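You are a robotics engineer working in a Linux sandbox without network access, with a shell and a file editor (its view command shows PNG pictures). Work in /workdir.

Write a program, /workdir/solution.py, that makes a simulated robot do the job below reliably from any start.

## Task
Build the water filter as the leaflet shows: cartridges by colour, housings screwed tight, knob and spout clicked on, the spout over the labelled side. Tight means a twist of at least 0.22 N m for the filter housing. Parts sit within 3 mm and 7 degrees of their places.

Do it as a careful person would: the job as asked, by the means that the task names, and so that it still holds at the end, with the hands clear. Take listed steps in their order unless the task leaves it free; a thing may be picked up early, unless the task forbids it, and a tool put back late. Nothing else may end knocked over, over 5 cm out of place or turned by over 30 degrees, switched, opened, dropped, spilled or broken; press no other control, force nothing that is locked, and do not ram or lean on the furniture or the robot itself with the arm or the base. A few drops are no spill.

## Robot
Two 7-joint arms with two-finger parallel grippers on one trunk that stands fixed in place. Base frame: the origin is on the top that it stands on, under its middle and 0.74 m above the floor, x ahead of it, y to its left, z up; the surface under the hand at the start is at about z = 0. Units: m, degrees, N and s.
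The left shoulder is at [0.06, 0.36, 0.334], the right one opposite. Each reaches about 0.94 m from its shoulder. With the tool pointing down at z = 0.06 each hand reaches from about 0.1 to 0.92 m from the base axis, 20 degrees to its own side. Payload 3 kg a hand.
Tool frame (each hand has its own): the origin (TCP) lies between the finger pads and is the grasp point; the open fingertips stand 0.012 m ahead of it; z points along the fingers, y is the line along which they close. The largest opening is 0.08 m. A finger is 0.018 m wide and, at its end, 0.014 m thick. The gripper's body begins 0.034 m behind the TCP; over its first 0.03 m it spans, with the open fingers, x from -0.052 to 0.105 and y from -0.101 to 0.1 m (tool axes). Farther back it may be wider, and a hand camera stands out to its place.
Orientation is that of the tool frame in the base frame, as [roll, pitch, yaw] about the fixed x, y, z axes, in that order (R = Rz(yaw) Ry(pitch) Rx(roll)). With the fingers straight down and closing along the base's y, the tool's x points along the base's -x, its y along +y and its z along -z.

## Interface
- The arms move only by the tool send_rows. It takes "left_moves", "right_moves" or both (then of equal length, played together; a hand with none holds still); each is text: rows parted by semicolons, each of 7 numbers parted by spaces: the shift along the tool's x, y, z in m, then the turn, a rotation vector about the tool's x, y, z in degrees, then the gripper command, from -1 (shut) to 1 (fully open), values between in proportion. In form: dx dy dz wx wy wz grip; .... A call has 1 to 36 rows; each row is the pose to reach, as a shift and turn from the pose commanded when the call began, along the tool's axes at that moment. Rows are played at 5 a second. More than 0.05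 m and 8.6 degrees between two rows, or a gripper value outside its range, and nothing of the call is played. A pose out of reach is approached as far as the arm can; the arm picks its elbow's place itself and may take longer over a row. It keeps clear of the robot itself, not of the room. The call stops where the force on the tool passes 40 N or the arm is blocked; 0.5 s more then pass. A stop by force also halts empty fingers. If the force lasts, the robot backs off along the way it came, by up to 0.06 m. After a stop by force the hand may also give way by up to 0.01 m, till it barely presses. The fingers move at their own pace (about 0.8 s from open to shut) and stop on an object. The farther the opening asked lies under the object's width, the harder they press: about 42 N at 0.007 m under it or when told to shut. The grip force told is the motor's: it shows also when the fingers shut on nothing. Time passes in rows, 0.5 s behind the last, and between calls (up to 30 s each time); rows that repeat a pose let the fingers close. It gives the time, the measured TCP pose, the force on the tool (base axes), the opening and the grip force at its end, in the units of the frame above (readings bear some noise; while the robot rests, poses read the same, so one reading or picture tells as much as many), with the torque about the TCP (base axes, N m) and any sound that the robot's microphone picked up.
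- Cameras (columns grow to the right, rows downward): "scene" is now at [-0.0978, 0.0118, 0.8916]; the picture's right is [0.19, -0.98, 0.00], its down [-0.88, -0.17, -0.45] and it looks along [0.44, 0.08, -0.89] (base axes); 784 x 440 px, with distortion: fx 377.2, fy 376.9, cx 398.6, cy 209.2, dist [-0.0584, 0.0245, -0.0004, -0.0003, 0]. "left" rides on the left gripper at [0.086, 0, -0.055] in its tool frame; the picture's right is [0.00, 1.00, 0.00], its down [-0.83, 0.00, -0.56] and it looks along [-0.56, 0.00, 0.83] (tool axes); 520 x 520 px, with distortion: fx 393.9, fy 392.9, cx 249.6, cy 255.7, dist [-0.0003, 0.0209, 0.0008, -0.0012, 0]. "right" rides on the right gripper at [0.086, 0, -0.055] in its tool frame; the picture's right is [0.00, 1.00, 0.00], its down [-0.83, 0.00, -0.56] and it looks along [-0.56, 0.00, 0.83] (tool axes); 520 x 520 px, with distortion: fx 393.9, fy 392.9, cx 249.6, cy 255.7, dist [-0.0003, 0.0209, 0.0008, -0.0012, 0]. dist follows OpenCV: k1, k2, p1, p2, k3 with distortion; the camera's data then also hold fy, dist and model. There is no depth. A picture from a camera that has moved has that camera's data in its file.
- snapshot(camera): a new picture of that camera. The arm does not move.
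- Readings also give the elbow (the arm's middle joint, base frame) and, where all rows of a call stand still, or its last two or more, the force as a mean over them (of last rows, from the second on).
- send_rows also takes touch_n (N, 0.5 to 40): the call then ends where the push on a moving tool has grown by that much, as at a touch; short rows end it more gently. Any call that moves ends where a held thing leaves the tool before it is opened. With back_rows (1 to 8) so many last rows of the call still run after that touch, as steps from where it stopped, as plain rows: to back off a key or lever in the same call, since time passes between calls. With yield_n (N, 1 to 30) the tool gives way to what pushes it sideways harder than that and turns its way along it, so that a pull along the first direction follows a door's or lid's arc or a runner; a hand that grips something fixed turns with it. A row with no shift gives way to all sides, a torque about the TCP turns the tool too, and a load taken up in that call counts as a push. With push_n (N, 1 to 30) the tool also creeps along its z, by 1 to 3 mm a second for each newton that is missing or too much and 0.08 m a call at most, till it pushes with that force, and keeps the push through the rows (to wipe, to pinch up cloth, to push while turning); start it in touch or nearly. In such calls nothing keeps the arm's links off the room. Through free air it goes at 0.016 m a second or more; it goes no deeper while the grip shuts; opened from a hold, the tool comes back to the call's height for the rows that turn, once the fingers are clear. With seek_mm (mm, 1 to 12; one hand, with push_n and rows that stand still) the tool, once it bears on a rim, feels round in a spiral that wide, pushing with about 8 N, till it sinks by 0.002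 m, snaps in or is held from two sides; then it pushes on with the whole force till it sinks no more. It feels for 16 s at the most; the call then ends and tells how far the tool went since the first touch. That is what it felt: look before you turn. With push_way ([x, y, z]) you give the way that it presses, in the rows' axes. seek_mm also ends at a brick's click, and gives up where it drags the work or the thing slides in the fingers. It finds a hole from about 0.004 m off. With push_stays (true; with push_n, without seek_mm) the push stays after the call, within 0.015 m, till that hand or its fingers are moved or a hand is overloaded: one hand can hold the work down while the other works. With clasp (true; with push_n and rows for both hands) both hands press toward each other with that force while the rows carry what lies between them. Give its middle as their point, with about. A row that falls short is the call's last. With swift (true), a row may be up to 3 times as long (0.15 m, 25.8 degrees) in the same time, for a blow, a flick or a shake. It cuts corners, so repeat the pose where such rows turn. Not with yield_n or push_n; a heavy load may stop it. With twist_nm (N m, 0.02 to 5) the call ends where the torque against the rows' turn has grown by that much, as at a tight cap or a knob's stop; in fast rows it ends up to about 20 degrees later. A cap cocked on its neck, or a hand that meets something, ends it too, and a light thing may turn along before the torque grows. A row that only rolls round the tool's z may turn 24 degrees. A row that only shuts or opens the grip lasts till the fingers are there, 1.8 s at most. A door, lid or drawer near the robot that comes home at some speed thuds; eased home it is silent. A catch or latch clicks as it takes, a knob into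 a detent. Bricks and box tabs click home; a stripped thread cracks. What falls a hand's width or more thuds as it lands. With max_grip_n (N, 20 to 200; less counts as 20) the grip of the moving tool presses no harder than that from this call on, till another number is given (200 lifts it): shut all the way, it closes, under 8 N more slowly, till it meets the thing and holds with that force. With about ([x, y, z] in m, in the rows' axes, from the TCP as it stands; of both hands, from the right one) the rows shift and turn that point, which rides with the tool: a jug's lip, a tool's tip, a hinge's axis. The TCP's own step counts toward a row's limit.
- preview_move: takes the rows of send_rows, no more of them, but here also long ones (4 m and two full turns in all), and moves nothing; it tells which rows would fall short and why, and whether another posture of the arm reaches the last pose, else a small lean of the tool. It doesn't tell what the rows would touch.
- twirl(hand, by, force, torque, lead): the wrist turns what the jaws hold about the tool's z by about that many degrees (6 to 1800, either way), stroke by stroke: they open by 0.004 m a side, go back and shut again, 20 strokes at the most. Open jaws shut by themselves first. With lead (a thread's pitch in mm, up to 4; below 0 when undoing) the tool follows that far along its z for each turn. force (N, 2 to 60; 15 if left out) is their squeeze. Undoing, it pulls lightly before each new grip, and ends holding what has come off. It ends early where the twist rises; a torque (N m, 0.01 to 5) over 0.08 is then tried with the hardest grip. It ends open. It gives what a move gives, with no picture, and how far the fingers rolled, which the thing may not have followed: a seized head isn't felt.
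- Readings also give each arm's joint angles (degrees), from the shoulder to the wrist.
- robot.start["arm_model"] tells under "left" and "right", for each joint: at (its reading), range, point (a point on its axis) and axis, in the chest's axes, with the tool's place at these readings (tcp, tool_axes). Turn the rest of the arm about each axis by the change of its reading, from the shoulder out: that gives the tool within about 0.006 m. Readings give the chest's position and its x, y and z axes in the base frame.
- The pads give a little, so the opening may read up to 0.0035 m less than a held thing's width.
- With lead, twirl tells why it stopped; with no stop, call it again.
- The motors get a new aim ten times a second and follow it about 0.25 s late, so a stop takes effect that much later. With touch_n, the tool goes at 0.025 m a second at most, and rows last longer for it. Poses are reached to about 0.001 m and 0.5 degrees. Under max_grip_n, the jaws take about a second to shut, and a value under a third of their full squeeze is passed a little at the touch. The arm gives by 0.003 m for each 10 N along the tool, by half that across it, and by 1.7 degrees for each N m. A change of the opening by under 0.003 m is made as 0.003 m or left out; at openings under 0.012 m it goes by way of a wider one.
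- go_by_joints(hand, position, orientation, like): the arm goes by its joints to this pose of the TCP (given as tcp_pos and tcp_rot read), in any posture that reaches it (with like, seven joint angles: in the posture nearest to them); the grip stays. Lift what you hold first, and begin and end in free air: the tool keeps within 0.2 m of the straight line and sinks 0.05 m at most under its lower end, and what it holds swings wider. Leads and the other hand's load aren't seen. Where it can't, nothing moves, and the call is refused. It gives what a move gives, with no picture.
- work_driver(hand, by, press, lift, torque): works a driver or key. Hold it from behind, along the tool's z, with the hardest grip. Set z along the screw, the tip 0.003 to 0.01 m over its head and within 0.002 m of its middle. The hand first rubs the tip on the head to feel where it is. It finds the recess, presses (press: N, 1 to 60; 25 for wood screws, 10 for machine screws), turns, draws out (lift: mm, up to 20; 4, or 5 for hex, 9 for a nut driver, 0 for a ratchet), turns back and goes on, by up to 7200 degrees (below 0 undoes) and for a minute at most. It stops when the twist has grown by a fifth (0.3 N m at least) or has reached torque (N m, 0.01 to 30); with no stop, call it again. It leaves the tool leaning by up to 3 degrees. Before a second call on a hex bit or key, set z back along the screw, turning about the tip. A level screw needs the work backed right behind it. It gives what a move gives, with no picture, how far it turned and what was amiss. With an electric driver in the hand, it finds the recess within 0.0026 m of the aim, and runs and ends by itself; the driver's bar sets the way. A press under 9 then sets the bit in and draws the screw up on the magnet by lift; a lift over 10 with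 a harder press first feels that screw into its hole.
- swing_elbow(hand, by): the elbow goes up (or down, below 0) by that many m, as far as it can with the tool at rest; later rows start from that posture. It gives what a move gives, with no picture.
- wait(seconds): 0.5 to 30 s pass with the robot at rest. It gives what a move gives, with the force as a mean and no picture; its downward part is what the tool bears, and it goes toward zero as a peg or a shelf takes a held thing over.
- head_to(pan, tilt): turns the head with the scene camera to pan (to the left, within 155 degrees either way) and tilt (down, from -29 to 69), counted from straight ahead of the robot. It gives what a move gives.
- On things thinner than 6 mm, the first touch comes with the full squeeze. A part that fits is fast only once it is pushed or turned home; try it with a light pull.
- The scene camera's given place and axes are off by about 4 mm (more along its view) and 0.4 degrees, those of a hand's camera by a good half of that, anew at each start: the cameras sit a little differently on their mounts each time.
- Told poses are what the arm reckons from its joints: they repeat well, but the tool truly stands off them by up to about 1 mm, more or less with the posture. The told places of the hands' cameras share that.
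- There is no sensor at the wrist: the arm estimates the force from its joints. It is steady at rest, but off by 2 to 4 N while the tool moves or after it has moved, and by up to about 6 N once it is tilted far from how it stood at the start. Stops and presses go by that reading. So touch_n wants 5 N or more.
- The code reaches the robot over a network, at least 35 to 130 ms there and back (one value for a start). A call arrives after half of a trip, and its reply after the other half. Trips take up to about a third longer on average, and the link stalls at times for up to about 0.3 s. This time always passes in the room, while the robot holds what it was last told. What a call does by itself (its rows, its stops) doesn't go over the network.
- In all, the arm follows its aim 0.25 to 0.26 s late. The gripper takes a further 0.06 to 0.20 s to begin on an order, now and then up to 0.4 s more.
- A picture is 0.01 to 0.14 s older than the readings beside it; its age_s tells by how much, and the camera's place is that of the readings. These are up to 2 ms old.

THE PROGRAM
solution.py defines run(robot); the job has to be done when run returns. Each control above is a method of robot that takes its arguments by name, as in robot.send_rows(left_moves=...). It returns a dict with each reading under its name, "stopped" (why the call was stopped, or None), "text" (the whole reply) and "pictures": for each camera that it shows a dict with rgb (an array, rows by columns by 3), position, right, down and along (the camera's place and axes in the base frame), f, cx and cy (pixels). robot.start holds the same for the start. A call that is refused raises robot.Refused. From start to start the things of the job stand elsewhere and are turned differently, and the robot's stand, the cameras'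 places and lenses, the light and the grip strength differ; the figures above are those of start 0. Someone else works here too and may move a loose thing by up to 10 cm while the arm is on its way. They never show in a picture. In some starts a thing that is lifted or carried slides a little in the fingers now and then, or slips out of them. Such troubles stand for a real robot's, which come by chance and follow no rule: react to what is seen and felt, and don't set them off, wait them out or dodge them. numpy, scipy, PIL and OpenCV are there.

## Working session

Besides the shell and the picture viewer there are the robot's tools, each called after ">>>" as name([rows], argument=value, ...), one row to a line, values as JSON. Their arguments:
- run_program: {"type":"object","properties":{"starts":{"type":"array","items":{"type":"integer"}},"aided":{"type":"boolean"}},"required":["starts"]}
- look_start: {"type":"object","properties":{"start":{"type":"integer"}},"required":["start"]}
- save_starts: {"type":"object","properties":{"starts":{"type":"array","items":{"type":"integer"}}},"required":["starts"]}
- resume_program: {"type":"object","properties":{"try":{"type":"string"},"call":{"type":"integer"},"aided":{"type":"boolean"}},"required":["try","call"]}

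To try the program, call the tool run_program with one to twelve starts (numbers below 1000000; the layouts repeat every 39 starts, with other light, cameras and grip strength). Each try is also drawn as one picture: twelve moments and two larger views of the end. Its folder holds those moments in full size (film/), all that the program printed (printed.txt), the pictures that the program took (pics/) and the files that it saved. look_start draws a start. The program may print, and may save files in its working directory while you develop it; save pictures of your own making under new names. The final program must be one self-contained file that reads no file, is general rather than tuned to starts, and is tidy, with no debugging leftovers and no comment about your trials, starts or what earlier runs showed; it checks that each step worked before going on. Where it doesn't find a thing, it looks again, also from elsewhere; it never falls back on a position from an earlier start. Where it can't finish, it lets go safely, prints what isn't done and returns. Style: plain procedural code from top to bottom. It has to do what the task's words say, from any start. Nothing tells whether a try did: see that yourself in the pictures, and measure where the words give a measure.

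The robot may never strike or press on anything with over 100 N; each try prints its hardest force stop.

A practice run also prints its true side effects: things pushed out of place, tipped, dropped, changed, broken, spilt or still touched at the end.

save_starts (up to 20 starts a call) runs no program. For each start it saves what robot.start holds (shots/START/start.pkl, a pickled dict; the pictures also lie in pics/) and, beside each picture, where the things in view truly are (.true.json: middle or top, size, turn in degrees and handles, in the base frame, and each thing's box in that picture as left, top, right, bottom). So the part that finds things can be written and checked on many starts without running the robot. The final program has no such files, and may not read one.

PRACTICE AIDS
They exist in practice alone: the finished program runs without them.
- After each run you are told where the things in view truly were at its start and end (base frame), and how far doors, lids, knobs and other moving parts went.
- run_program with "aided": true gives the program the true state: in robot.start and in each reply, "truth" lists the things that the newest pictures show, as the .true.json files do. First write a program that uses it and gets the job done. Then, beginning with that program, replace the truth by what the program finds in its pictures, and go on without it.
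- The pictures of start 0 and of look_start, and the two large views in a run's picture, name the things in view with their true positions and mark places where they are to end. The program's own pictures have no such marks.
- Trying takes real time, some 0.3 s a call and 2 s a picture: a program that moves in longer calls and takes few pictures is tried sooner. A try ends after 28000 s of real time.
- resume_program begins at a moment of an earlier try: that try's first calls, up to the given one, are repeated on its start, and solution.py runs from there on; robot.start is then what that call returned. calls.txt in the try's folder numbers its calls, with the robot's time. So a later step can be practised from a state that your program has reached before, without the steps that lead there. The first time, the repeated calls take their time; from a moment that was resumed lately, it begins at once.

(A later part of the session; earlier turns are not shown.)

```bash
cd /workdir; cat src/p6.py src/p7.py
```

```text
# ---------------------------------------------------------------------------------- planning
# A hold is a thing's pose in the tool's frame, a grip the tool's pose in the thing's frame.

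def grasp(kind, lean, depth):
    """The hold of a thing taken this far under its top, which leans toward the camera."""
    return turn(Y, -lean) @ turn(X, 180) @ shift(z=depth - SIZE[kind][1])


def slanted_holds(kind):
    foot = SIZE[kind][1] - 0.012
    return [grasp(kind, *way) for way in (
        (25, 0.012), (-25, 0.012), (45, 0.012), (-45, 0.01), (-60, 0.012), (75, 0.012), (90, 0.012), (90, 0.03),
        (90, 0.05), (-90, 0.06), (90, 0.085), (-90, 0.1), (-105, foot), (120, foot), (135, foot))]


HOLDS = {
    'ring': [shift(0, side * 0.026, FINGERTIP) @ turn(X, 180) for side in (1, -1, 0)],
    'cartridge': [grasp('cartridge', 0, 0.015), *slanted_holds('cartridge')],
    'housing': [grasp('housing', 0, 0.011), *slanted_holds('housing')],
    'knob': [grasp('knob', *way) for way in ((0, 0.003), (20, 0.003), (-20, 0.003), (35, 0.003), (-45, 0.007),
                                             (70, 0.008), (90, 0.01), (160, 0.016), (180, 0.017))],
    'spout': [*[turn(Z, yaw) @ turn(Y, 180) @ shift(-0.003, 0, -0.138) for yaw in (0, 180)],
              *[shift(z=0.0065) @ turn(Y, 90) @ turn(Z, side) @ shift(z=-height)
                for height in (0.085, 0.065) for side in (90, -90)]],
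}
OPENING = {'ring': 0.014, 'whole ring': 0.072, 'cartridge': 0.053, 'housing': 0.071, 'knob': 0.042, 'spout': 0.028}
SKINS = {kind: skin(SOLIDS[kind], 0.016) for kind in HOLDS}
FINGER_SKINS = {kind: np.minimum(skin(fingers(opening), 0.01), [1, 1, FINGERTIP - 0.002])
                for kind, opening in OPENING.items()}
BODY_SKIN = skin(GRIPPER_BODY, 0.016)
SAFE_HEIGHT = 0.215
NO_SITE = {'cost': np.inf}


def cheapest(sites):
    return min(sites, key=lambda site: site['cost'], default=NO_SITE)


def first_site(sites):
    return next((site for site in sites if site['cost'] < np.inf), NO_SITE)


def gripped(kind, hold):
    """What lies between the fingers: a ring is taken by its wall, or as a whole where that fails."""
    return 'whole ring' if kind == 'ring' and abs(hold[Y, 3]) < 0.012 else kind


def riders(*names):
    return [name for name, thing in things.items() if thing['on'] in names]


def surroundings(*ignored):
    """The table, the wall, what stands beside the table, and the things."""
    far, right, left = state['table']
    room = [block((-1, 2), (-2, 2), (-1, -0.003)), block((far, 2), (-2, 2), (-1, 2)),
            block((0.1, 2), (-2, right - 0.03), (-1, 0.3)), block((0.1, 2), (left + 0.05, 2), (-1, 0.3))]
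    return room + solids_of(all_but(*ignored))


def parked(hand, place):
    """The posture in which an arm leaves most room to the other one, which works at this place."""
    away = place[:2] - [0.06, -0.36 * MIRROR[hand]]
    facing = np.degrees(np.arctan2(MIRROR[hand] * away[Y], away[X])).clip(-30, 80)
    return PARKED + (length(away) < 0.3) * (facing - PARKED[0]) * np.array([1, 0, -1, 0, 0, 0, 0])


def ball_gap(centres, radii, other_centres, other_radii):
    square = ((centres ** 2).sum(-1)[..., None] + (other_centres ** 2).sum(-1)[..., None, :]
              - 2 * centres @ np.swapaxes(other_centres, -1, -2))
    return (np.sqrt(abs(square)) - radii[:, None] - other_radii).min((-1, -2))


def arm_room(hand, posture, solids, other_posture, last_link=7):
    """The room that an arm has to spare from the solids and the robot; below zero is too little."""
    balls, other = arm_balls(hand, posture), arm_balls(OTHER[hand], other_posture)
    moving, outer, inner = BALL_LINK > 2, BALL_LINK > 4, BALL_LINK < 3
    counted = moving & (BALL_LINK <= last_link)
    return np.min([
        (distance(balls[:, counted], solids) - BALL_RADIUS[counted]).min(1) - 0.008,
        (distance(balls[:, moving], STAND[:2]) - BALL_RADIUS[moving]).min(1) - 0.008,
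        ball_gap(balls[:, moving], BALL_RADIUS[moving], other, BALL_RADIUS) - 0.035,
        ball_gap(balls[:, outer], BALL_RADIUS[outer], balls[:, inner], BALL_RADIUS[inner]) - 0.015,
        np.minimum(posture - LOWEST, HIGHEST - posture).min(1) * 0.01 - 0.02], 0)


def strain(hand, posture):
    """A cost that favours a high elbow, and joints far from their limits and near where they are."""
    margin = np.minimum(posture - LOWEST, HIGHEST - posture).clip(0)
    return ((0.4 / (margin + 2)).sum(1) + 0.001 * abs(posture[:, 2])
            + 0.0004 * abs(posture - joints(hand)).max(1) + 0.66 - links(hand, posture)[:, 4, Z, 3])


def gripper_room(kind, tools, path, solids, finger_solids):
    """The room that the open gripper has to spare along a path of shifts from each tool pose."""
    room = np.where((abs(tools[:, Z, Y]) < 0.3) & (tools[:, Z, Z] < 0.1), 1.0, -1.0)
    for points, near, margin in ((FINGER_SKINS[kind], finger_solids, 0.002), (BODY_SKIN, solids, 0.009)):
        for offset in path:
            if room.max() > 0:
                gaps = distance(apply(tools[room > 0], points) + offset, near + STAND, 0.04)
                room[room > 0] = np.minimum(room[room > 0], gaps.min(1) - margin)
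    return room


def turning_room(hand, posture, index, way, tools, room, solids, other):
    """How many degrees the tool can go on from each posture through a circle of poses."""
    free, span = True, 0
    for step in range(1, 12):
        at = (index + way * step) % len(tools)
        posture, arrived = follow(hand, posture, tools[at])
        free = (free & arrived & (room[at] > 0) & (arm_room(hand, posture, solids, other, 6) > 0)
                & (np.minimum(posture - LOWEST, HIGHEST - posture)[:, 6] > 15))
        span = span + free * 360 / len(tools)
    return span


def best_site(hand, name, pose, hold, screwing=False, turns=np.arange(0, 360, 15), aside=np.zeros(3),
              on_base=False):
    """The best way for a hand to come straight down to a thing at this pose, and go up again.

    A site gives the grip, the posture to begin from, how far the thing is drawn aside before it is
    lifted and, for screwing, the turn back and ahead.
    """
    kind = things[name]['kind']
    shape, solids = apply(pose, SKINS[kind]), surroundings(name)
    heights = np.linspace(0, 0.1 if screwing else SAFE_HEIGHT - shape[:, Z].min(), 7)
    rises, enough = grid(0, 0, heights), heights > 0.07
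    way_out = np.vstack([rises[1:] + aside, *[part * aside + [0, 0, 0.006] for part in (0.5, 1) if aside.any()]])
    if not screwing:
        above = surroundings(name, *['base', *riders('base')] * on_base)
        if distance(shape + way_out[:, None], above, 0.01).min() < 0.003:
            return NO_SITE
        enough &= distance(shape + rises[:, None], solids, 0.03).min(1) > 0.02
    grips = turn(Z, turns if kind in SIZE else [0]) @ inverse(hold)
    tools, other = pose @ grips, parked(OTHER[hand], pose[:3, 3])
    room = gripper_room(gripped(kind, hold), tools, [*rises[[0, 1, 2, 4, 6]], *way_out[:len(way_out) * aside.any()]],
                        solids, surroundings(name, *['base'] * on_base))
    found = [postures(hand, tool) if spare > 0 else np.zeros((0, 7)) for tool, spare in zip(tools, room)]
    index, low = np.repeat(np.arange(len(tools)), [len(some) for some in found]), np.vstack(found)
    if not len(low):
        return NO_SITE
    whim = state['whim'] * (state['random'].random(len(tools)) + state['random'].random())
    cost = (0.002 / (abs(room) + 0.002) + abs(tools[:, Z, Y]) + whim)[index] + strain(hand, low)
    best = np.argsort(cost)[:400]
    spare = arm_room(hand, low[best], solids, other, 6)
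    order = np.argsort(cost[best] + 0.002 / spare.clip(1e-9))[:40]
    index, low, cost, spare = index[best[order]], low[best[order]], cost[best[order]], spare[order]
    back = ahead = 0 * cost
    if screwing:
        back, ahead = (turning_room(hand, low, index, way, tools, room, solids, other) for way in (1, -1))
        cost += 100 / (back + ahead + 1e-9)
    site, high = NO_SITE, low
    for level in range(1, len(rises)):
        high, arrived = follow(hand, high, shift(*rises[level]) @ tools[index])
        spare = np.minimum(spare, arm_room(hand, high, solids, other, 6)) * arrived
        if enough[level] and spare.max() > 0:
            free = (spare > 0) & (arm_room(hand, high, solids, other) > -0.005)
            total = (cost + 0.002 / (spare.clip(0) + 0.003) + 0.5 * strain(hand, high)
                     + 10 * (heights[-1] - heights[level]) + np.where(free, 0, np.inf))
            best = total.argmin()
            if total[best] < min(site['cost'], 5):
                site = {'cost': total[best], 'hand': hand, 'name': name, 'pose': pose, 'hold': hold,
                        'grip': grips[index[best]], 'above': high[best], 'aside': aside,
                        'back': back[best], 'ahead': ahead[best]}
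    return site


def fitting_site(hand, name, place, hold):
    """The site for fitting a thing; none if it hangs too slanted in the fingers."""
    if hold[Z, Z] > (-0.3 if name == 'knob' else -0.87):
        return NO_SITE
    return best_site(hand, name, things['base']['pose'] @ place, hold, on_base=True)


def holder_site(hand, hold):
    """A site for standing the spout loosely in a holder from which a hand can take it by its arch."""
    sites, solids = [], surroundings('spout')
    for holder, yaw in itertools.product([name for name in HOLDERS if name in things], range(0, 360, 15)):
        pose = things[holder]['pose'] @ HOLDERS[holder] @ turn(Z, yaw)
        site, tool = best_site(hand, 'spout', pose, hold), pose @ inverse(hold)
        way_back = grid(0, 0, [0, 0.05, 0.1, 0.15]) - 0.03 * tool[:3, Z]
        if site['cost'] < 2 and gripper_room('spout', tool[None], way_back, solids, solids)[0] > 0 and any(best_site(one, 'spout', pose, top)['cost'] < 1.5
                                    for top in HOLDS['spout'][:2] for one in HANDS):
            sites.append(dict(site, holder=holder))
    return cheapest(sites)


def resting_stances(kind, upright):
    """The ways to put a thing down; a knob may be let go slanted, and tips over by itself."""
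    if kind == 'knob':
        tipping = shift(z=0.026) @ turn(Y, 22 if upright else 112) @ shift(z=-0.01)
        return np.array([np.eye(4)] * upright + list(turn(Z, np.arange(0, 360, 90)) @ tipping))
    if kind == 'spout':
        ways = [shift(z=0.009) @ turn(X, side) @ shift(z=-0.08) for side in (90, -90)] + [np.eye(4)]
        return turn(Z, np.arange(0, 360, 45))[:, None] @ ways
    return np.eye(4)[None] if upright else turn(Z, np.arange(0, 360, 90)) @ lying(kind)[0]


def resting_site(hand, name, hold, place, upright):
    """A site in free room on the table, upright only where a hand can take the thing on from there."""
    kind = things[name]['kind']
    if kind == 'spout' and upright:
        return holder_site(hand, hold)
    table = surroundings(*things)
    stances = [stance for stance in resting_stances(kind, upright).reshape(-1, 4, 4) if gripper_room(
        gripped(kind, hold), stance @ turn(Z, np.array([0, 180])) @ inverse(hold), [[0.4, 0, 0]], table, table).max() > 0]
    goes_on = stances and upright and place is not None
    takers = [(one, top) for top in HOLDS[kind][:2] for one in HANDS
              if goes_on and fitting_site(one, name, place, top)['cost'] < np.inf]
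    far, right, left = state['table']
    spots = grid(np.arange(0.2, far - 0.12, 0.03), np.arange(right + 0.1, left - 0.1, 0.03), 0)
    solids = solids_of(all_but(name)) + STAND
    room = np.min([distance(spots + [0, 0, z], solids, 0.1 if upright else 0.2) for z in (0.02, 0.12)], 0)
    goal = (things['base']['pose'] @ (place if goes_on else np.eye(4)))[:3, 3]
    cost = (0.3 * length(spots - goal) + 0.3 * length(spots - middle_of(name)) - 3 * room
            + abs(length(spots - [0.06, -0.36 * MIRROR[hand], 0]) - 0.45))
    cost[room < (0.055 if upright else 0.09)] = np.inf
    for _ in range(10):
        if cost.min() < np.inf:
            spot = spots[cost.argmin()]
            cost[length(spots - spot) < 0.08] = np.inf
            for stance in stances:
                site = best_site(hand, name, shift(*spot) @ stance, hold)
                if site['cost'] < 2 and (not goes_on or any(best_site(one, name, shift(*spot), top)['cost'] < 1.5
                                                            for one, top in takers)):
                    return site
    return NO_SITE


def picking_site(names, place):
    """Choose one of the things, a hand and a hold: to fit it at once, or else to put it better."""
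    for asides in (np.zeros((1, 3)), circles((0.035, 0), (0.07, 0), count=8)):
        picks, best = [], NO_SITE
        for name in sorted(names, key=lambda name: round(tilt_of(things[name]['pose']) / 90)):
            for hold, hand in itertools.product(HOLDS[things[name]['kind']], HANDS):
                if best['cost'] > 1.2 or best['hold'] is hold:
                    site = first_site(best_site(hand, name, things[name]['pose'], hold, aside=aside)
                                      for aside in asides)
                    if site['cost'] < np.inf:
                        picks.append(site)
                        more = (fitting_site(hand, name, place, hold)['cost'] + 3 * (1 + hold[Z, Z])
                                + 2 * (hold is HOLDS['ring'][2]))
                        best = cheapest([best, dict(site, cost=site['cost'] + more, easy=site['cost'] < 1.6)])
            if best.get('easy'):
                return best
        for upright, site in itertools.product((True, False), sorted(picks, key=lambda site: site['cost'])):
            if upright or (best is NO_SITE and tilt_of(site['pose']) > 45):
                if resting_site(site['hand'], site['name'], site['hold'], place, upright)['cost'] < np.inf:
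                    return site
        if best is not NO_SITE:
            return best
    return NO_SITE


def screwing_site(name):
    site = NO_SITE
    for hold in HOLDS['housing'][:3]:
        if site['cost'] > 1.8:
            site = cheapest([site] + [best_site(hand, name, things[name]['pose'], hold, True, on_base=True)
                                      for hand in HANDS])
    return site


def route(hand, goal):
    """Postures between which the arm, with its load, can go straight to the goal."""
    load = state['load'] if state['load'] and state['load']['hand'] == hand else None
    solids = surroundings(*[load['name']] if load else [])
    start, other, random = joints(hand), joints(OTHER[hand]), state['random']

    def room(posture):
        spare = arm_room(hand, posture, solids, other)
        if load:
            shape = apply(tool_at(hand, posture) @ load['hold'], SKINS[things[load['name']]['kind']])
            inner = BALL_LINK < 5
            spare = np.min([
                spare, distance(shape, solids + STAND).min(1) - 0.015,
                ball_gap(arm_balls(hand, posture)[:, inner], BALL_RADIUS[inner], shape, 0.015),
                ball_gap(arm_balls(OTHER[hand], other), BALL_RADIUS, shape, 0.015)], 0)
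        return spare

    def passable(first, second):
        steps = np.arange(int(abs(first - second).max() / 2) + 3)
        spare = room(np.linspace(first, second, len(steps)))
        need = np.minimum(spare[0] + 0.001 * steps, spare[-1] + 0.001 * steps[::-1])
        return (spare > np.minimum(need - 0.004, 0.008)).all()

    def way_out(posture):
        trail = [posture]
        for _ in range(8):
            near = trail[-1] + random.normal(0, 5, (30, 7))
            trail.append(near[room(near).argmax()])
        return trail

    if passable(start, goal):
        return [goal]
    for _ in range(6):
        first, last = way_out(start), way_out(goal)
        middles = np.vstack([np.linspace(start, goal, 100), np.linspace(first[-1], last[-1], 100),
                             np.linspace(first[-1], OVERHEAD, 100), np.linspace(last[-1], OVERHEAD, 100)])
        middles += random.normal(0, 1, middles.shape) * random.uniform(3, 30, (len(middles), 1))
        nodes = np.vstack([start, goal, first[2::2], last[2::2], middles[room(middles) > 0.025]])
        tight = 0.06 - room(nodes).clip(0, 0.06)
        cost = length(nodes[:, None] - nodes) ** 1.2 * (1 + 10 * (tight[:, None] + tight)) + 60
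        for _ in range(100):
            before = dijkstra(cost, indices=1, return_predecessors=True)[1]
            path = [0]
            while before[path[-1]] >= 0:
                path.append(before[path[-1]])
            blocked = next(((a, b) for a, b in zip(path, path[1:]) if not passable(nodes[a], nodes[b])), None)
            if blocked:
                cost[blocked] = cost[blocked[::-1]] = np.inf
            elif path[-1] == 1:
                return nodes[path[1:]]
    raise Trouble('the arm has no free way')


# ---------------------------------------------------------------------------------- looking round

LOOSE = ['leaflet', 'housing 1', 'housing 2', 'housing 3', 'blue cartridge', 'black cartridge',
         'beige cartridge', 'knob', 'board', 'ring 1', 'ring 2', 'ring 3', 'spout']


def travel(hand, posture):
    if abs(joints(hand) - posture).max() > 3:
        for waypoint in route(hand, posture):
            swing(hand, waypoint)


def refit(views, name, spread):
    """Measure a thing near where it is expected; tell whether it is there."""
    pose, share = best_fit(views, name, spread)
    if share > 0.33:
        carry(name, pose)
    return share > 0.33


def locate(views, name, spread):
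    """Measure a thing that has to be where it is expected, if the pictures show that place."""
    thing = things[name]
    shown = sum(len(outline_points(view, thing['kind'], thing['pose'], solids_of(all_but(name)))[0])
                for view in views)
    if shown > (120 if name in HOLDERS else 30) and not refit(views, name, spread):
        raise Trouble(f'the {name} is not where it was')


def check_all(views):
    """Find the base, and forget the loose things that are no longer where they were."""
    held = [state['load']['name']] if state['load'] else []
    hand_views = [view for view in views if view['camera'] != 'scene']
    for view in views:
        view.pop('free', None)
        hide(view, view['robot'] + solids_of(held))
    state['table'] = table_limits(views)
    if not ('base' in things and refit(hand_views, 'base', 0.003)):
        for pose, _ in level_places(views, 'base'):
            things.setdefault('base', {'kind': 'base', 'pose': pose, 'on': None})
            carry('base', pose)
        if not ('base' in things and refit(hand_views, 'base', 0.006)):
            return False
    base = things['base']['pose']
    for view in views:
        if view['camera'] == 'scene':
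            view['pose'] = view['pose'] @ fit([view], 'base', base, base, np.zeros(6), solids_of(all_but('base')),
                                              [0.003, 0.003, 0.004, 0.4, 0.4, 0.4])[1]
    for name in all_but('base', *riders('base'), *held):
        if not refit(views, name, 0.003):
            lose(name)
    return True


def find_all(views):
    """Search for the things whose places are not known; tell whether all were found."""
    for view in views:
        del view['free']
        hide(view, view['robot'] + solids_of(all_but('board', *riders('board'))))
    for name in LOOSE:
        if name not in things:
            find(views, name)
        if name in things and name != 'board':
            for view in views:
                hide(view, solids_of([name]))
    return all(name in things for name in LOOSE)


def survey():
    """Look over the table from above, and from the sides too if something is missing or has fallen."""
    for hand in sorted(HANDS, key=lambda hand: tool_pose(hand)[Z, 3]):
        travel(hand, OVERHEAD)
    views = [take_picture(camera) for camera in (*HANDS, 'scene')]
    if check_all(views) and set(state['lost']) <= set(things) and find_all(views):
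        return
    for hand in HANDS:
        travel(OTHER[hand], PARKED)
        for posture in ASIDE:
            travel(hand, posture + state['whim'] * state['random'].uniform(-1, 1, 7) * [0, 0, 0, 0, 20, 20, 60])
            views.append(take_picture(hand))
    if not check_all(views):
        raise Trouble('the base is not to be seen')
    find_all(views)
    note('survey', [name for name in LOOSE if name not in things], [(name, 0) for name in state['lost']])


def calibrate(hand):
    """Find how a hand's camera sits on its mount, from pictures of the base taken all round."""
    middle, views = things['base']['pose'][:3, 3], []
    travel(OTHER[hand], PARKED)
    for quarter, height in enumerate((0.3, 0.24, 0.3, 0.24)):
        tools = (shift(*middle) @ turn(Z, 90 * quarter + np.array([0, 25, -25]))
                 @ shift(0.67 * height - 0.073, 0, height) @ turn(X, 180))
        found = np.vstack([postures(hand, tool) for tool in tools])
        if len(found):
            found = found[arm_room(hand, found, surroundings(), PARKED) > 0.015]
        if len(found):
            travel(hand, found[strain(hand, found).argmin()])
            views.append(take_picture(hand))
    base = things['base']['pose']
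    _, mount, share = fit(views, 'base', base, base, [0.004, 0.004, 0, 0, 0, 1], solids_of(all_but('base')),
                          [0.002, 0.002, 0.003, 0.25, 0.25, 0.25])
    note('mount', hand, len(views), share, as_motion(mount))
    if share > 0.4:
        state['mount'][hand] = mount
    return views


def read_labels(views):
    """The colours of the labels, neck by neck."""
    def likeness(colour, x):
        label = apply(things['base']['pose'], grid(np.linspace(x - 0.01, x + 0.01, 5), -0.036, 0.036))
        return sum(sample(view, view['maps'][colour], label).sum() for view in views)

    return max(itertools.permutations(COLOURS), key=lambda order: sum(map(likeness, order, NECKS)))
```

```bash
cd /workdir; cat src/p8.py; cat dev/hooks.py dev/x3.py
```

```text
# ---------------------------------------------------------------------------------- handling

THREAD, PITCH = 0.009, 0.003
WIDTHS = {'ring': (0.003, 0.008), 'whole ring': (0.02, 0.06), 'cartridge': (0.032, 0.04), 'housing': (0.048, 0.06),
          'knob': (0.022, 0.03), 'spout': (0.006, 0.013)}


def go_to(site):
    hand = site['hand']
    travel(OTHER[hand], parked(OTHER[hand], site['pose'][:3, 3]))
    travel(hand, site['above'])
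    state['ceiling'][hand] = tool_pose(hand)[Z, 3]


def at_height(pose, z):
    return shift(z=z - pose[Z, 3]) @ pose


def let_go():
    load, state['load'] = state['load'], None
    set_fingers(load['hand'], load['opening'])


def rise(hand):
    """Go straight up to where the hand came down from; a load that is caught is left behind."""
    load = state['load']
    if tool_pose(hand)[Z, 3] < state['ceiling'][hand] - 0.005:
        if slide(hand, at_height(tool_pose(hand), state['ceiling'][hand]), 0.1):
            if load and load['hand'] == hand:
                let_go()
                lose(load['name'])
            raise Trouble('the hand met something on its way up')
    state['ceiling'][hand] = 0


def come_down(hand, goal, height, tip=np.zeros(3)):
    """Go sideways till over the goal, then straight down to this height over it."""
    reach(hand, at_height(goal, tool_pose(hand)[Z, 3]), tip=tip)
    if tool_pose(hand)[Z, 3] > goal[Z, 3] + height + 0.003:
        reach(hand, shift(z=height) @ goal, 0.08, tip=tip)


def pick(site):
    """Take a thing, after measuring it from above and from close by."""
    hand, name = site['hand'], site['name']
    thing, kind = things[name], kind_of(name)
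    part = gripped(kind, site['hold'])
    set_fingers(hand, OPENING[part])
    go_to(site)
    views = [take_picture(hand)]
    if in_holder(name) and thing['on']:
        locate(views, thing['on'], 0.004)
    locate(views, name, 0.005)
    if length(apply(thing['pose'], SKINS[kind]) - apply(site['pose'], SKINS[kind])).max() > 0.007:
        return rise(hand)
    if not in_holder(name):
        come_down(hand, thing['pose'] @ site['grip'], 0.05)
        locate(views[:name in state['lost']] + [take_picture(hand)], name, 0.002)
    goal = thing['pose'] @ site['grip']
    come_down(hand, goal, 0.05)
    slide(hand, shift(z=0.003) @ goal, 0.025, touch_n=8)
    note('down', hand, goal, name)
    if tool_pose(hand)[Z, 3] > goal[Z, 3] + 0.006:
        lose(name)
        raise Trouble(f'the fingers met something over the {name}')
    lower_to_touch(hand, goal, 8)
    set_fingers(hand, 0.051 if part == 'whole ring' else 0, max_grip_n=20 if kind == 'ring' else 200)
    gap = reading(hand, 'finger_gap')
    note('grip', hand, name)
    if not WIDTHS[part][0] < gap < WIDTHS[part][1]:
        set_fingers(hand, OPENING[part])
        lose(name)
        raise Trouble(f'the fingers missed the {name}')
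    state['load'] = {'hand': hand, 'name': name, 'gap': gap, 'hold': site['hold'], 'tries': 0,
                     'opening': 0.012 if part == 'ring' else OPENING[part]}
    thing['on'] = None
    if in_holder(name):
        plug = thing['pose'] @ shift(z=0.01)
        upright = plug @ turn(Y, -SPOUT_LEAN - 0.5) @ inverse(plug) @ tool_pose(hand)
        slide(hand, upright, 0.015)
        slide(hand, shift(z=0.03) @ upright, 0.03)
    elif site['aside'].any():
        slide(hand, shift(*site['aside'][:2], 0.006) @ tool_pose(hand), 0.04)
    rise(hand)


def measure_load(view):
    """See how the thing sits in the fingers; tell whether it was made out."""
    load = state['load']
    name, tool = load['name'], tool_pose(load['hand'])
    kind = kind_of(name)
    pose, pivot, hiding = tool @ load['hold'], tool @ shift(z=0.005), solids_of(all_but(name))
    if kind == 'spout' and load['hold'][Z, Z] > -0.87:
        return True
    if kind == 'spout':
        fits = [fit([view], 'collar', pivot @ turn(Y, angle) @ inverse(pivot) @ pose, pivot,
                    [0, 0.0005, 0, 0.5, 0.7, 0], hiding) for angle in (0, *np.arange(-19, 20, 2))]
    else:
        fits = [fit([view], kind, pose, pivot, [0.002 * more, 0.0005, 0.002 * more,
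                                                4 if kind == 'ring' else 0.5, 2 * more, 0.5], hiding)
                for more in (1, 3)]
    pose, _, share = max(fits, key=lambda found: found[2] + 0.08 * (found is fits[0]))
    note('hold', name, pose, share, fits)
    if share > 0.33:
        load['hold'], things[name]['pose'] = inverse(tool) @ pose, pose
    return share > 0.33


def tool_goal(site, pose):
    """Where the tool has to go to give the load this pose, as it now sits in the fingers."""
    return pose @ site['grip'] @ site['hold'] @ inverse(state['load']['hold'])


def bring(site, place):
    """Carry the load over its place on the base, measuring both; gives the tool's goal."""
    hand, load = site['hand'], state['load']
    go_to(site)
    for spread in (0.005, 0.002):
        view = take_picture(hand)
        if not measure_load(view):
            raise Trouble(f'the {load["name"]} has turned in the fingers')
        locate([view], 'base', spread)
        goal = tool_goal(site, things['base']['pose'] @ place)
        come_down(hand, goal, 0.032, load['hold'][:3, 3])
    return goal


def press(hand, force, rows, **options):
    play(hand, [np.zeros(6)] * rows, push_n=force, push_way=(-tool_pose(hand)[Z, :3]).tolist(), **options)


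def settle(hand, goal):
    """Lower the load into its seat, feeling round for it if it lands on a rim."""
    for width in (0, 3, 6):
        if width:
            press(hand, 8, 4, seek_mm=width)
            note('seek', hand, 0)
            goal = at_height(tool_pose(hand), goal[Z, 3])
        if width or not slide(hand, shift(z=0.004) @ goal, 0.02, touch_n=7):
            slide(hand, shift(z=-0.008) @ goal, 0.01, touch_n=7)
        high = tool_pose(hand)[Z, 3] - goal[Z, 3]
        note('touch', hand, high)
        if high < 0.004:
            break
    if not -0.0065 < high < 0.004:
        raise Trouble(f'the {state["load"]["name"]} does not go into its seat')


def put_down(site):
    """Set the load down on the table, or the spout into a holder, to take it in another way."""
    hand, name, holder = site['hand'], site['name'], site.get('holder')
    go_to(site)
    measured = measure_load(take_picture(hand))
    goal = tool_goal(site, site['pose'])
    come_down(hand, goal, 0.015 if measured and not holder else 0.03, state['load']['hold'][:3, 3])
    if holder:
        settle(hand, goal)
    else:
        lower_to_touch(hand, shift(z=-0.006) @ goal, 5)
    note('peek', hand, name)
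    let_go()
    if holder and site['hold'][Z, Z] > -0.87:
        slide(hand, tool_pose(hand) @ shift(z=-0.03), 0.03)
    things[name].update(pose=site['pose'] @ turn(Y, SPOUT_LEAN * bool(holder)),
                        on='board' if holder == 'board' else None)
    state['lost'].pop(name, None)
    rise(hand)
    note('peek', hand, name)
    if not measured or 5 < tilt_of(site['pose']) % 90 < 85 or (name == 'spout' and not holder):
        lose(name)
        survey()


def click(hand):
    """Push the load home till it snaps."""
    for force in (22, 27, 30, 30):
        press(hand, force, 6)
        note('push', hand, force / 1000)
        if heard('snap', 'click'):
            return
    slide(hand, shift(z=-0.002) @ tool_pose(hand), 0.005)
    note('push', hand, 0)
    if not heard('snap', 'click'):
        raise Trouble(f'the {state["load"]["name"]} does not click home')


def mark_fitted(name, place):
    things[name].update(pose=things['base']['pose'] @ place, on='base')
    state['lost'].pop(name, None)
    state['load'] = None


def fit_part(site, place):
    """Fit the load at its place on the base."""
    hand, name, load = site['hand'], site['name'], state['load']
    kind = kind_of(name)
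    goal = bring(site, place)
    note('over', hand, name, place)
    if kind == 'ring':
        come_down(hand, goal, 0.018, load['hold'][:3, 3])
    else:
        settle(hand, shift(z={'cartridge': 0, 'housing': THREAD}.get(kind, 0.002)) @ goal)
    if kind in ('knob', 'spout'):
        click(hand)
    mark_fitted(name, place)
    if kind in ('knob', 'spout'):
        press(hand, 2, 5)
    set_fingers(hand, load['opening'])
    rise(hand)
    note('fitted', hand, name, place)


def put_aside(place):
    """Put the load down, upright if that can be done."""
    load = state['load']
    site = first_site(resting_site(load['hand'], load['name'], load['hold'], place, upright)
                      for upright in ((True, False) if load['tries'] < 5 else (False, True)))
    if site is NO_SITE:
        raise Trouble(f'there is no room to put the {load["name"]} down')
    put_down(site)


def install(names, place):
    """Get one of these things to a place on the base, by way of the table if need be; tell which."""
    for _ in range(14):
        load = state['load']
        if load:
            load['tries'] += 1
            site = fitting_site(load['hand'], load['name'], place, load['hold']) if load['tries'] < 3 else NO_SITE
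            if site is NO_SITE:
                load['tries'] = max(load['tries'], 3)
                put_aside(place)
            else:
                fit_part(site, place)
            continue
        known = [name for name in names if name in things]
        for name in known:
            there = length((things[name]['pose'] - things['base']['pose'] @ place)[:2, 3]) < 0.02
            if there and (things[name]['on'] == 'base' or kind_of(name) == 'ring'):
                mark_fitted(name, place)
                return name
        loose = [name for name in known if things[name]['on'] != 'base']
        site = picking_site(loose, place)
        if site is NO_SITE:
            raise Trouble('no hand can take the part' if loose else 'the part is not to be seen')
        pick(site)
    raise Trouble('the part could not be brought to its place')


def high_side(view, name):
    """The direction in which a ring rides up on its neck, or None if it lies flat in its seat."""
    seat, hiding = things[name]['pose'], solids_of(all_but(name))
    flat = fit([view], 'ring', seat, seat, [0.001, 0.001, 0, 0, 0, 0], hiding)[2]
    fits = [fit([view], 'ring', shift(z=0.015) @ seat, seat, [0.004, 0.004, 0, 0, 0, 0], hiding)]
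    for way, off in itertools.product(range(0, 360, 45), (0.001, 0.01)):
        low_side = seat @ turn(Z, way) @ shift(-0.026 - off)
        fits.append(fit([view], 'ring', low_side @ turn(Y, -17) @ shift(0.026), low_side,
                        [0.002, 0.001, 0, 2.5, 3, 0], hiding))
    pose, _, share = max(fits, key=lambda found: found[2])
    note('seat', name, pose, share, flat)
    if max(flat, share) < 0.5:
        lose(name)
        raise Trouble(f'the {name} is not on its neck')
    if flat < min(share, 0.8):
        wall = apply(inverse(seat) @ pose, circles((0.026, 0)))
        high = wall[np.argmin(length(wall[:, :2]) - 0.3 * wall[:, Z])]
        return np.degrees(np.arctan2(high[Y], high[X]))


def seat_ring(name):
    """See that a ring lies flat round its neck; if not, centre it and press its high side down."""
    over = shift(z=FINGERTIP + 0.005) @ turn(X, 180)
    site = cheapest(best_site(hand, name, things[name]['pose'], over, on_base=True) for hand in HANDS)
    for _ in range(5):
        if site is NO_SITE:
            break
        go_to(site)
        view = take_picture(site['hand'])
        locate([view], 'base', 0.002)
        way = high_side(view, name)
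        if way is None:
            return
        across = things[name]['pose'] @ turn(Z, way)
        site = cheapest(best_site(hand, name, across, over, turns=np.array([75, 90, 105, 255, 270, 285]),
                                  on_base=True) for hand in HANDS)
        if site is not NO_SITE:
            smooth_ring(site)
    raise Trouble(f'the {name} does not lie in its seat')


def smooth_ring(site):
    """Close the fingers round a ring, then run one of them down the neck on its high side."""
    hand, name = site['hand'], site['name']
    before = things[name]['pose']
    set_fingers(hand, 0.08)
    go_to(site)
    locate([take_picture(hand)], 'base', 0.002)
    across = things[name]['pose'] @ inverse(before) @ site['pose']
    come_down(hand, across @ site['grip'], 0.03)
    lower_to_touch(hand, across @ shift(z=-0.0035) @ site['grip'])
    note('push', hand, 0)
    set_fingers(hand, 0.055, max_grip_n=20)
    note('push', hand, 0)
    set_fingers(hand, 0.062)
    for inward, height in ((0, 0.022), (0.01, 0.022), (0.009, 0.012), (0.006, 0.012)):
        slide(hand, across @ shift(-inward, 0, height) @ site['grip'], 0.03)
        note('push', hand, height)
    lower_to_touch(hand, across @ shift(-0.006) @ site['grip'], 10)
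    note('push', hand, 0)
    rise(hand)


def twist(hand, axis, degrees, step, lead=0.0, **options):
    """Turn the tool about an upright axis, clockwise from above; tell how far it went."""
    start = tool_pose(hand)
    up, point = start[Z, :3], (inverse(start) @ axis)[:3, 3]
    angles = np.linspace(0, degrees, int(np.ceil(abs(degrees) / step)) + 1)[1:37]
    point = point - up * (point @ up)
    stopped = play(hand, [np.r_[-up * lead * a / 360, -up * a] for a in angles], about=point.tolist(), **options)
    done = -as_motion(tool_pose(hand) @ inverse(start))[5]
    return (done + 40 * np.sign(degrees)) % (360 * np.sign(degrees)) - 40 * np.sign(degrees), stopped


def screw(name):
    """Screw a housing down until it is tight."""
    site = screwing_site(name)
    if site['cost'] == np.inf:
        raise Trouble(f'no hand can turn the {name}')
    hand, housing = site['hand'], things[name]
    set_fingers(hand, OPENING['housing'])
    go_to(site)
    locate([take_picture(hand)], 'base', 0.004)
    housing.setdefault('turned', 0)
    step = 24 if site['hold'][Z, Z] < -0.99 else 8
    span = min(site['back'] + site['ahead'], 315, 36 * step)

    def grip_pose():
        return shift(z=max(THREAD - PITCH * housing['turned'] / 360, 0)) @ housing['pose'] @ site['grip']

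    come_down(hand, grip_pose(), 0.03)
    if slide(hand, grip_pose(), 0.025, touch_n=8):
        raise Trouble(f'the fingers met something over the {name}')
    back = min(site['back'], span)
    first = housing['pose'] @ turn(Z, back) @ site['grip']
    for _ in range(25):
        twist(hand, housing['pose'], -back, step)
        reach(hand, at_height(first, grip_pose()[Z, 3]), within=0.001)
        set_fingers(hand, 0, max_grip_n=25)
        if not WIDTHS['housing'][0] < reading(hand, 'finger_gap') < WIDTHS['housing'][1]:
            set_fingers(hand, OPENING['housing'])
            lose(name)
            raise Trouble(f'the {name} is not on its neck')
        back, stopped = 0, None
        while back < span - 10 and not stopped:
            fast = 360 * THREAD / PITCH - 45 - housing['turned']
            done, stopped = twist(hand, housing['pose'], min(span - back, fast if fast > 10 else 72),
                                  step if fast > 10 else 2, PITCH, twist_nm=0.7 if fast > 10 else 0.4)
            back, housing['turned'] = back + done, housing['turned'] + done
            note('twist', hand, name, done, stopped)
        tight = stopped and housing['turned'] > 1000
        if tight:
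            twist(hand, housing['pose'], 3, 1)
            note('twist', hand, name, 0, 'more')
        set_fingers(hand, OPENING['housing'])
        if tight:
            return rise(hand)
    raise Trouble(f'the {name} does not get tight')


# ---------------------------------------------------------------------------------- the job

def recover():
    for hand in HANDS:
        if state['grip'][hand] == -1 and not (state['load'] and state['load']['hand'] == hand):
            set_fingers(hand, min(reading(hand, 'finger_gap') + 0.014, 0.08))
        rise(hand)
    survey()


def persist(step, *arguments):
    """Try a step until it works, looking afresh after each trouble; tell whether it did."""
    for attempt in range(7):
        state['whim'] = 0.15 * min(attempt, 3)
        try:
            if attempt:
                recover()
            step(*arguments)
            return True
        except (Trouble, state['robot'].Refused) as trouble:
            print(f'Trouble: {trouble}')
    return False


def prepare():
    for hand in HANDS:
        if tool_pose(hand)[Z, 3] < 0.42:
            slide(hand, at_height(tool_pose(hand), 0.43))
    call('head_to', pan=0, tilt=63)
    survey()
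    state['colours'] = read_labels([view for hand in HANDS for view in calibrate(hand)])
    note('colours', state['colours'])
    survey()


def do_ring(neck):
    seat_ring(install(['ring 1', 'ring 2', 'ring 3'], shift(NECKS[neck], 0, 0.037)))


def do_cartridge(neck):
    install([f'{state["colours"][neck]} cartridge'], shift(NECKS[neck], 0, 0.037))


def do_housing(neck):
    screw(install(['housing 1', 'housing 2', 'housing 3'], shift(NECKS[neck], 0, 0.042)))


def withdraw():
    if state['load']:
        put_aside(None)
    for hand in sorted(HANDS, key=lambda hand: tool_pose(hand)[Z, 3]):
        travel(hand, PARKED)


STEPS = [('find the parts', prepare),
         *[(f'{what} on neck {neck + 1}', step, neck)
           for what, step in (('ring', do_ring), ('cartridge', do_cartridge), ('tight housing', do_housing))
           for neck in range(3)],
         ('knob', install, ['knob'], shift(STEM, 0, 0.045)),
         ('spout', install, ['spout'], shift(SOCKET, 0, 0.042) @ turn(Z, -90))]


def run(robot):
    things.clear()
    state.update(robot=robot, reply=robot.start, grip=dict.fromkeys(HANDS, 1.0), load=None, lost={},
                 wood={}, mount={}, ceiling=dict.fromkeys(HANDS, 0), table=(1, -1, 1), whim=0,
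                 random=np.random.default_rng(0))
    steps = list(STEPS)
    while steps and persist(*steps[0][1:]):
        steps.pop(0)
    persist(withdraw)
    print('Not done: ' + ', '.join(step[0] for step in steps) if steps else 'The filter is built.')


# ================= dev hooks
import pickle, copy, traceback
np.set_printoptions(precision=4, suppress=True, linewidth=220)
LOG = []; DEV = {'calls': 0, 'truth': [], 'pic': 0}
KEY = {'leaflet': 'leaflet', 'base': 'filter base', 'board': 'board', 'ring': 'sealing ring', 'housing': 'housing', 'knob': 'knob', 'spout': 'spout', 'beige cartridge': 'sediment', 'black cartridge': 'carbon', 'blue cartridge': 'mineral'}
def log(*a):
    open('log.txt', 'a').write('%d t%.0f ' % (DEV['calls'], state['reply']['time']) + ' '.join(str(x) for x in a) + '\n')
def mm(v): return '[' + ' '.join('%.1f' % (1000 * x) for x in v) + ']'
def true_of(name, pose):
    kind = kind_of(name); c = (pose @ shift(z=SIZE.get(kind, (0, 0))[1] / 2))[:3, 3]
    if kind == 'spout': c = (pose @ shift(0.033, 0, 0.0825))[:3, 3]
    t = min([t for t in DEV['truth'] if KEY.get(name, KEY.get(kind)) in t['name']], key=lambda t: np.linalg.norm(c - t['centre']), default=None)
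    return c, t
def err(name, pose):
    c, t = true_of(name, pose)
    if t is None: return '?'
    yaw = np.degrees(np.arctan2(pose[1, 0], pose[0, 0])) if tilt_of(pose) < 45 else np.degrees(np.arctan2(pose[1, 2], pose[0, 2]))
    return 'err' + mm(c - t['centre']) + ' yaw %.1f/%s tilt %.1f/%s' % (yaw, t['yaw'], tilt_of(pose), t['tilt'])
class Spy:
    def __init__(s, robot): s.r = robot; s.start = robot.start; s.Refused = robot.Refused
    def __getattr__(s, control):
        def go(**a):
            DEV['calls'] += 1
            r = getattr(s.r, control)(**a)
            if control == 'snapshot':
                DEV['truth'] = r.get('truth') or []
                p = dict(r['pictures'][a['camera']]); p['png'] = cv2.imencode('.png', p.pop('rgb'))[1]
                pickle.dump(dict(p, truth=r.get('truth'), reply={k: v for k, v in state['reply'].items() if k not in ('pictures', 'truth')}, cam=a['camera'], things=things,
                                 state={k: v for k, v in state.items() if k not in ('robot', 'reply')}), open('c%04d.pkl' % DEV['calls'], 'wb'))
            else:
                extra = [l[:200] for l in r['text'].split('\n') if l and not l.startswith(('time', 'left_', 'right_', 'chest', 'head pan', 'left joint', 'right joint', 'stops so'))]
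                if extra: log('   >>', control, extra)
            return r
        return go
def feel(h):
    r = state['reply']; return 'z %.4f F %s M %s gap %s %s' % (r[h + '_tcp_pos'][2], r[h + '_ft_force'], r[h + '_moment'], r[h + '_finger_gap'], r[h + '_grip_force'])
def note(what, *a):
    if what == 'find': log(what, a[0], '%.2f' % a[1])
    elif what == 'fit': log(what, a[0], *['| %.2f %s' % (f[2], err(a[0], f[0])) for f in a[1]])
    elif what == 'hold': log(what, a[0], '%.2f %.2f' % (a[3][0][2], a[3][1][2]), err(a[0], a[1]), 'change', (as_motion(inverse(tool_pose(state['load']['hand'])) @ a[1] @ inverse(state['load']['hold'])) * [1e3, 1e3, 1e3, 1, 1, 1]).round(1))
    elif what == 'seat': log(what, a[0], 'tilted %.2f flat %.2f' % (a[2], a[3]), err(a[0], a[1]))
    elif what == 'peek':
        if 'truth' in state['robot'].start:
            state['robot'].snapshot(camera=a[0]); t = true_of(a[1], things[a[1]]['pose'])[1]; log(what, t and (t['centre'], t['tilt']), tool_pose(a[0])[:3, 3], feel(a[0]), joints(a[0]).round())
    elif what == 'down': log(what, mm(tool_pose(a[0])[:3, 3] - a[1][:3, 3]), feel(a[0]))
    elif what == 'survey': log(what, a[0], [(n, things[n]['pose'][:3, 3].round(3).tolist(), round(tilt_of(things[n]['pose']))) for n in state['lost'] if n in things])
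    elif what in ('grip', 'touch', 'seek', 'push'): log(what, a[0], a[1] if isinstance(a[1], str) else '%.1f' % (1000 * a[1]), feel(a[0]))
    elif what == 'twist': log(what, '%.0f' % a[2], 'sum %.0f' % things[a[1]]['turned'], str(a[3])[:12], feel(a[0]), joints(a[0]).round())
    elif what in ('over', 'fitted'):
        if 'truth' in state['robot'].start:
            state['robot'].snapshot(camera=a[0]); c, t = true_of(a[1], things[a[1]]['pose']); b = true_of('base', things['base']['pose'])[1]
            if t and b:
                B = shift(*b['centre'][:2]) @ things['base']['pose'] @ inverse(things['base']['pose']) @ turn(Z, np.degrees(np.arctan2(things['base']['pose'][1, 0], things['base']['pose'][0, 0])))
                log(what, a[1], 'true offset', mm(np.array(t['centre']) - true_of(a[1], B @ a[2])[0]), 'tilt', t['tilt'], 'yaw', t['yaw'])
    else: log(what, *a)
_go_to = go_to
def go_to(site):
    log('SITE', site['hand'], site['name'], 'cost %.2f' % site['cost'], 'lean %d' % np.degrees(np.arctan2(site['hold'][0, 2], -site['hold'][2, 2])), site['pose'][:3, 3], site['above'].round(), site['back'], site['ahead']); _go_to(site)
_print = print
def print(*a): log('PRINT', *a); _print(*a)
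_run = run
def run(robot):
    try: _run(Spy(robot))
    except Exception: print(traceback.format_exc()[-600:])
    _print('calls', DEV['calls'], 'time', state['reply']['time'], 'cpu', round(time.process_time()))

# ---- stress: drop loads at random moments; no screwing
DROP = {'n': {}, 'left': None}
_play, _swing, _pick, _screw = play, swing, pick, screw
CHANCE = {'ring': 0.45, 'cartridge': 0.45, 'housing': 0.3, 'knob': 0.8, 'spout': 0.9}
def drop(hand, way):
    """open the fingers while moving by `way` (base frame) a row"""
    load = state['load']; t = tool_pose(hand); v = way @ t[:3, :3]
    g = min(1, (load['gap'] + 0.016) / 0.04 - 1)
    rows = ';'.join(' '.join('%.4f' % x for x in (*(v * k), 0, 0, 0, g)) for k in (1, 2, 3, 3))
    call('send_rows', **{hand + '_moves': rows}); call('wait', seconds=1)
    log('DROPPED', load['name'], middle_of(load['name']).round(3)); DROP['left'] = None
    things[load['name']]['pose'] = tool_pose(hand) @ load['hold']
    state['load'] = None; lose(load['name']); state['grip'][hand] = -1
    call('send_rows', **{hand + '_moves': '0 0 0 0 0 0 -1'})
    raise Trouble('test drop of ' + load['name'])
def pick(site):
    R = DROP.setdefault('R', np.random.default_rng(int(state['robot'].start['pictures']['scene']['f'] * 1e4)))
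    name = site['name']; DROP['left'] = None
    if DROP['n'].get(name, 0) < 1 + (kind_of(name) in ('knob', 'spout')) and R.random() < CHANCE[kind_of(name)] / (1 + DROP['n'].get(name, 0)):
        DROP['left'] = (R.choice(['lift', 'swing', 'swing', 'down', 'down']), R.random())
    _pick(site)
def due(hand, when):
    load = state['load']
    if load and load['hand'] == hand and DROP['left'] and DROP['left'][0] == when:
        DROP['n'][load['name']] = DROP['n'].get(load['name'], 0) + 1; part = DROP['left'][1]; DROP['left'] = None
        return part + 1e-9
_rise, _come_down = rise, come_down
def rise(hand):
    part = due(hand, 'lift')
    if part:
        slide(hand, shift(z=part * max(state['ceiling'][hand] - tool_pose(hand)[Z, 3] - 0.03, 0)) @ tool_pose(hand), 0.1); drop(hand, np.array([0, 0, 0.01]))
    _rise(hand)
def swing(hand, posture):
    part = due(hand, 'swing')
    if part:
        a = joints(hand); q = a + (posture - a) * (0.1 + 0.8 * part)
        if abs(q - a).max() > 3: _swing(hand, q)
        w = tool_at(hand, q + (posture - a) * 0.02)[:3, 3] - tool_at(hand, q)[:3, 3]; w[Z] = max(w[Z], 0)
        drop(hand, w / (length(w) + 1e-9) * 0.008)
    _swing(hand, posture)
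def come_down(hand, goal, height, tip=np.zeros(3)):
    part = due(hand, 'down')
    if part:
        _come_down(hand, goal, height + part * max(tool_pose(hand)[Z, 3] - goal[Z, 3] - height, 0), tip); drop(hand, np.zeros(3))
    _come_down(hand, goal, height, tip)
def screw(name): pass
_survey = survey
```

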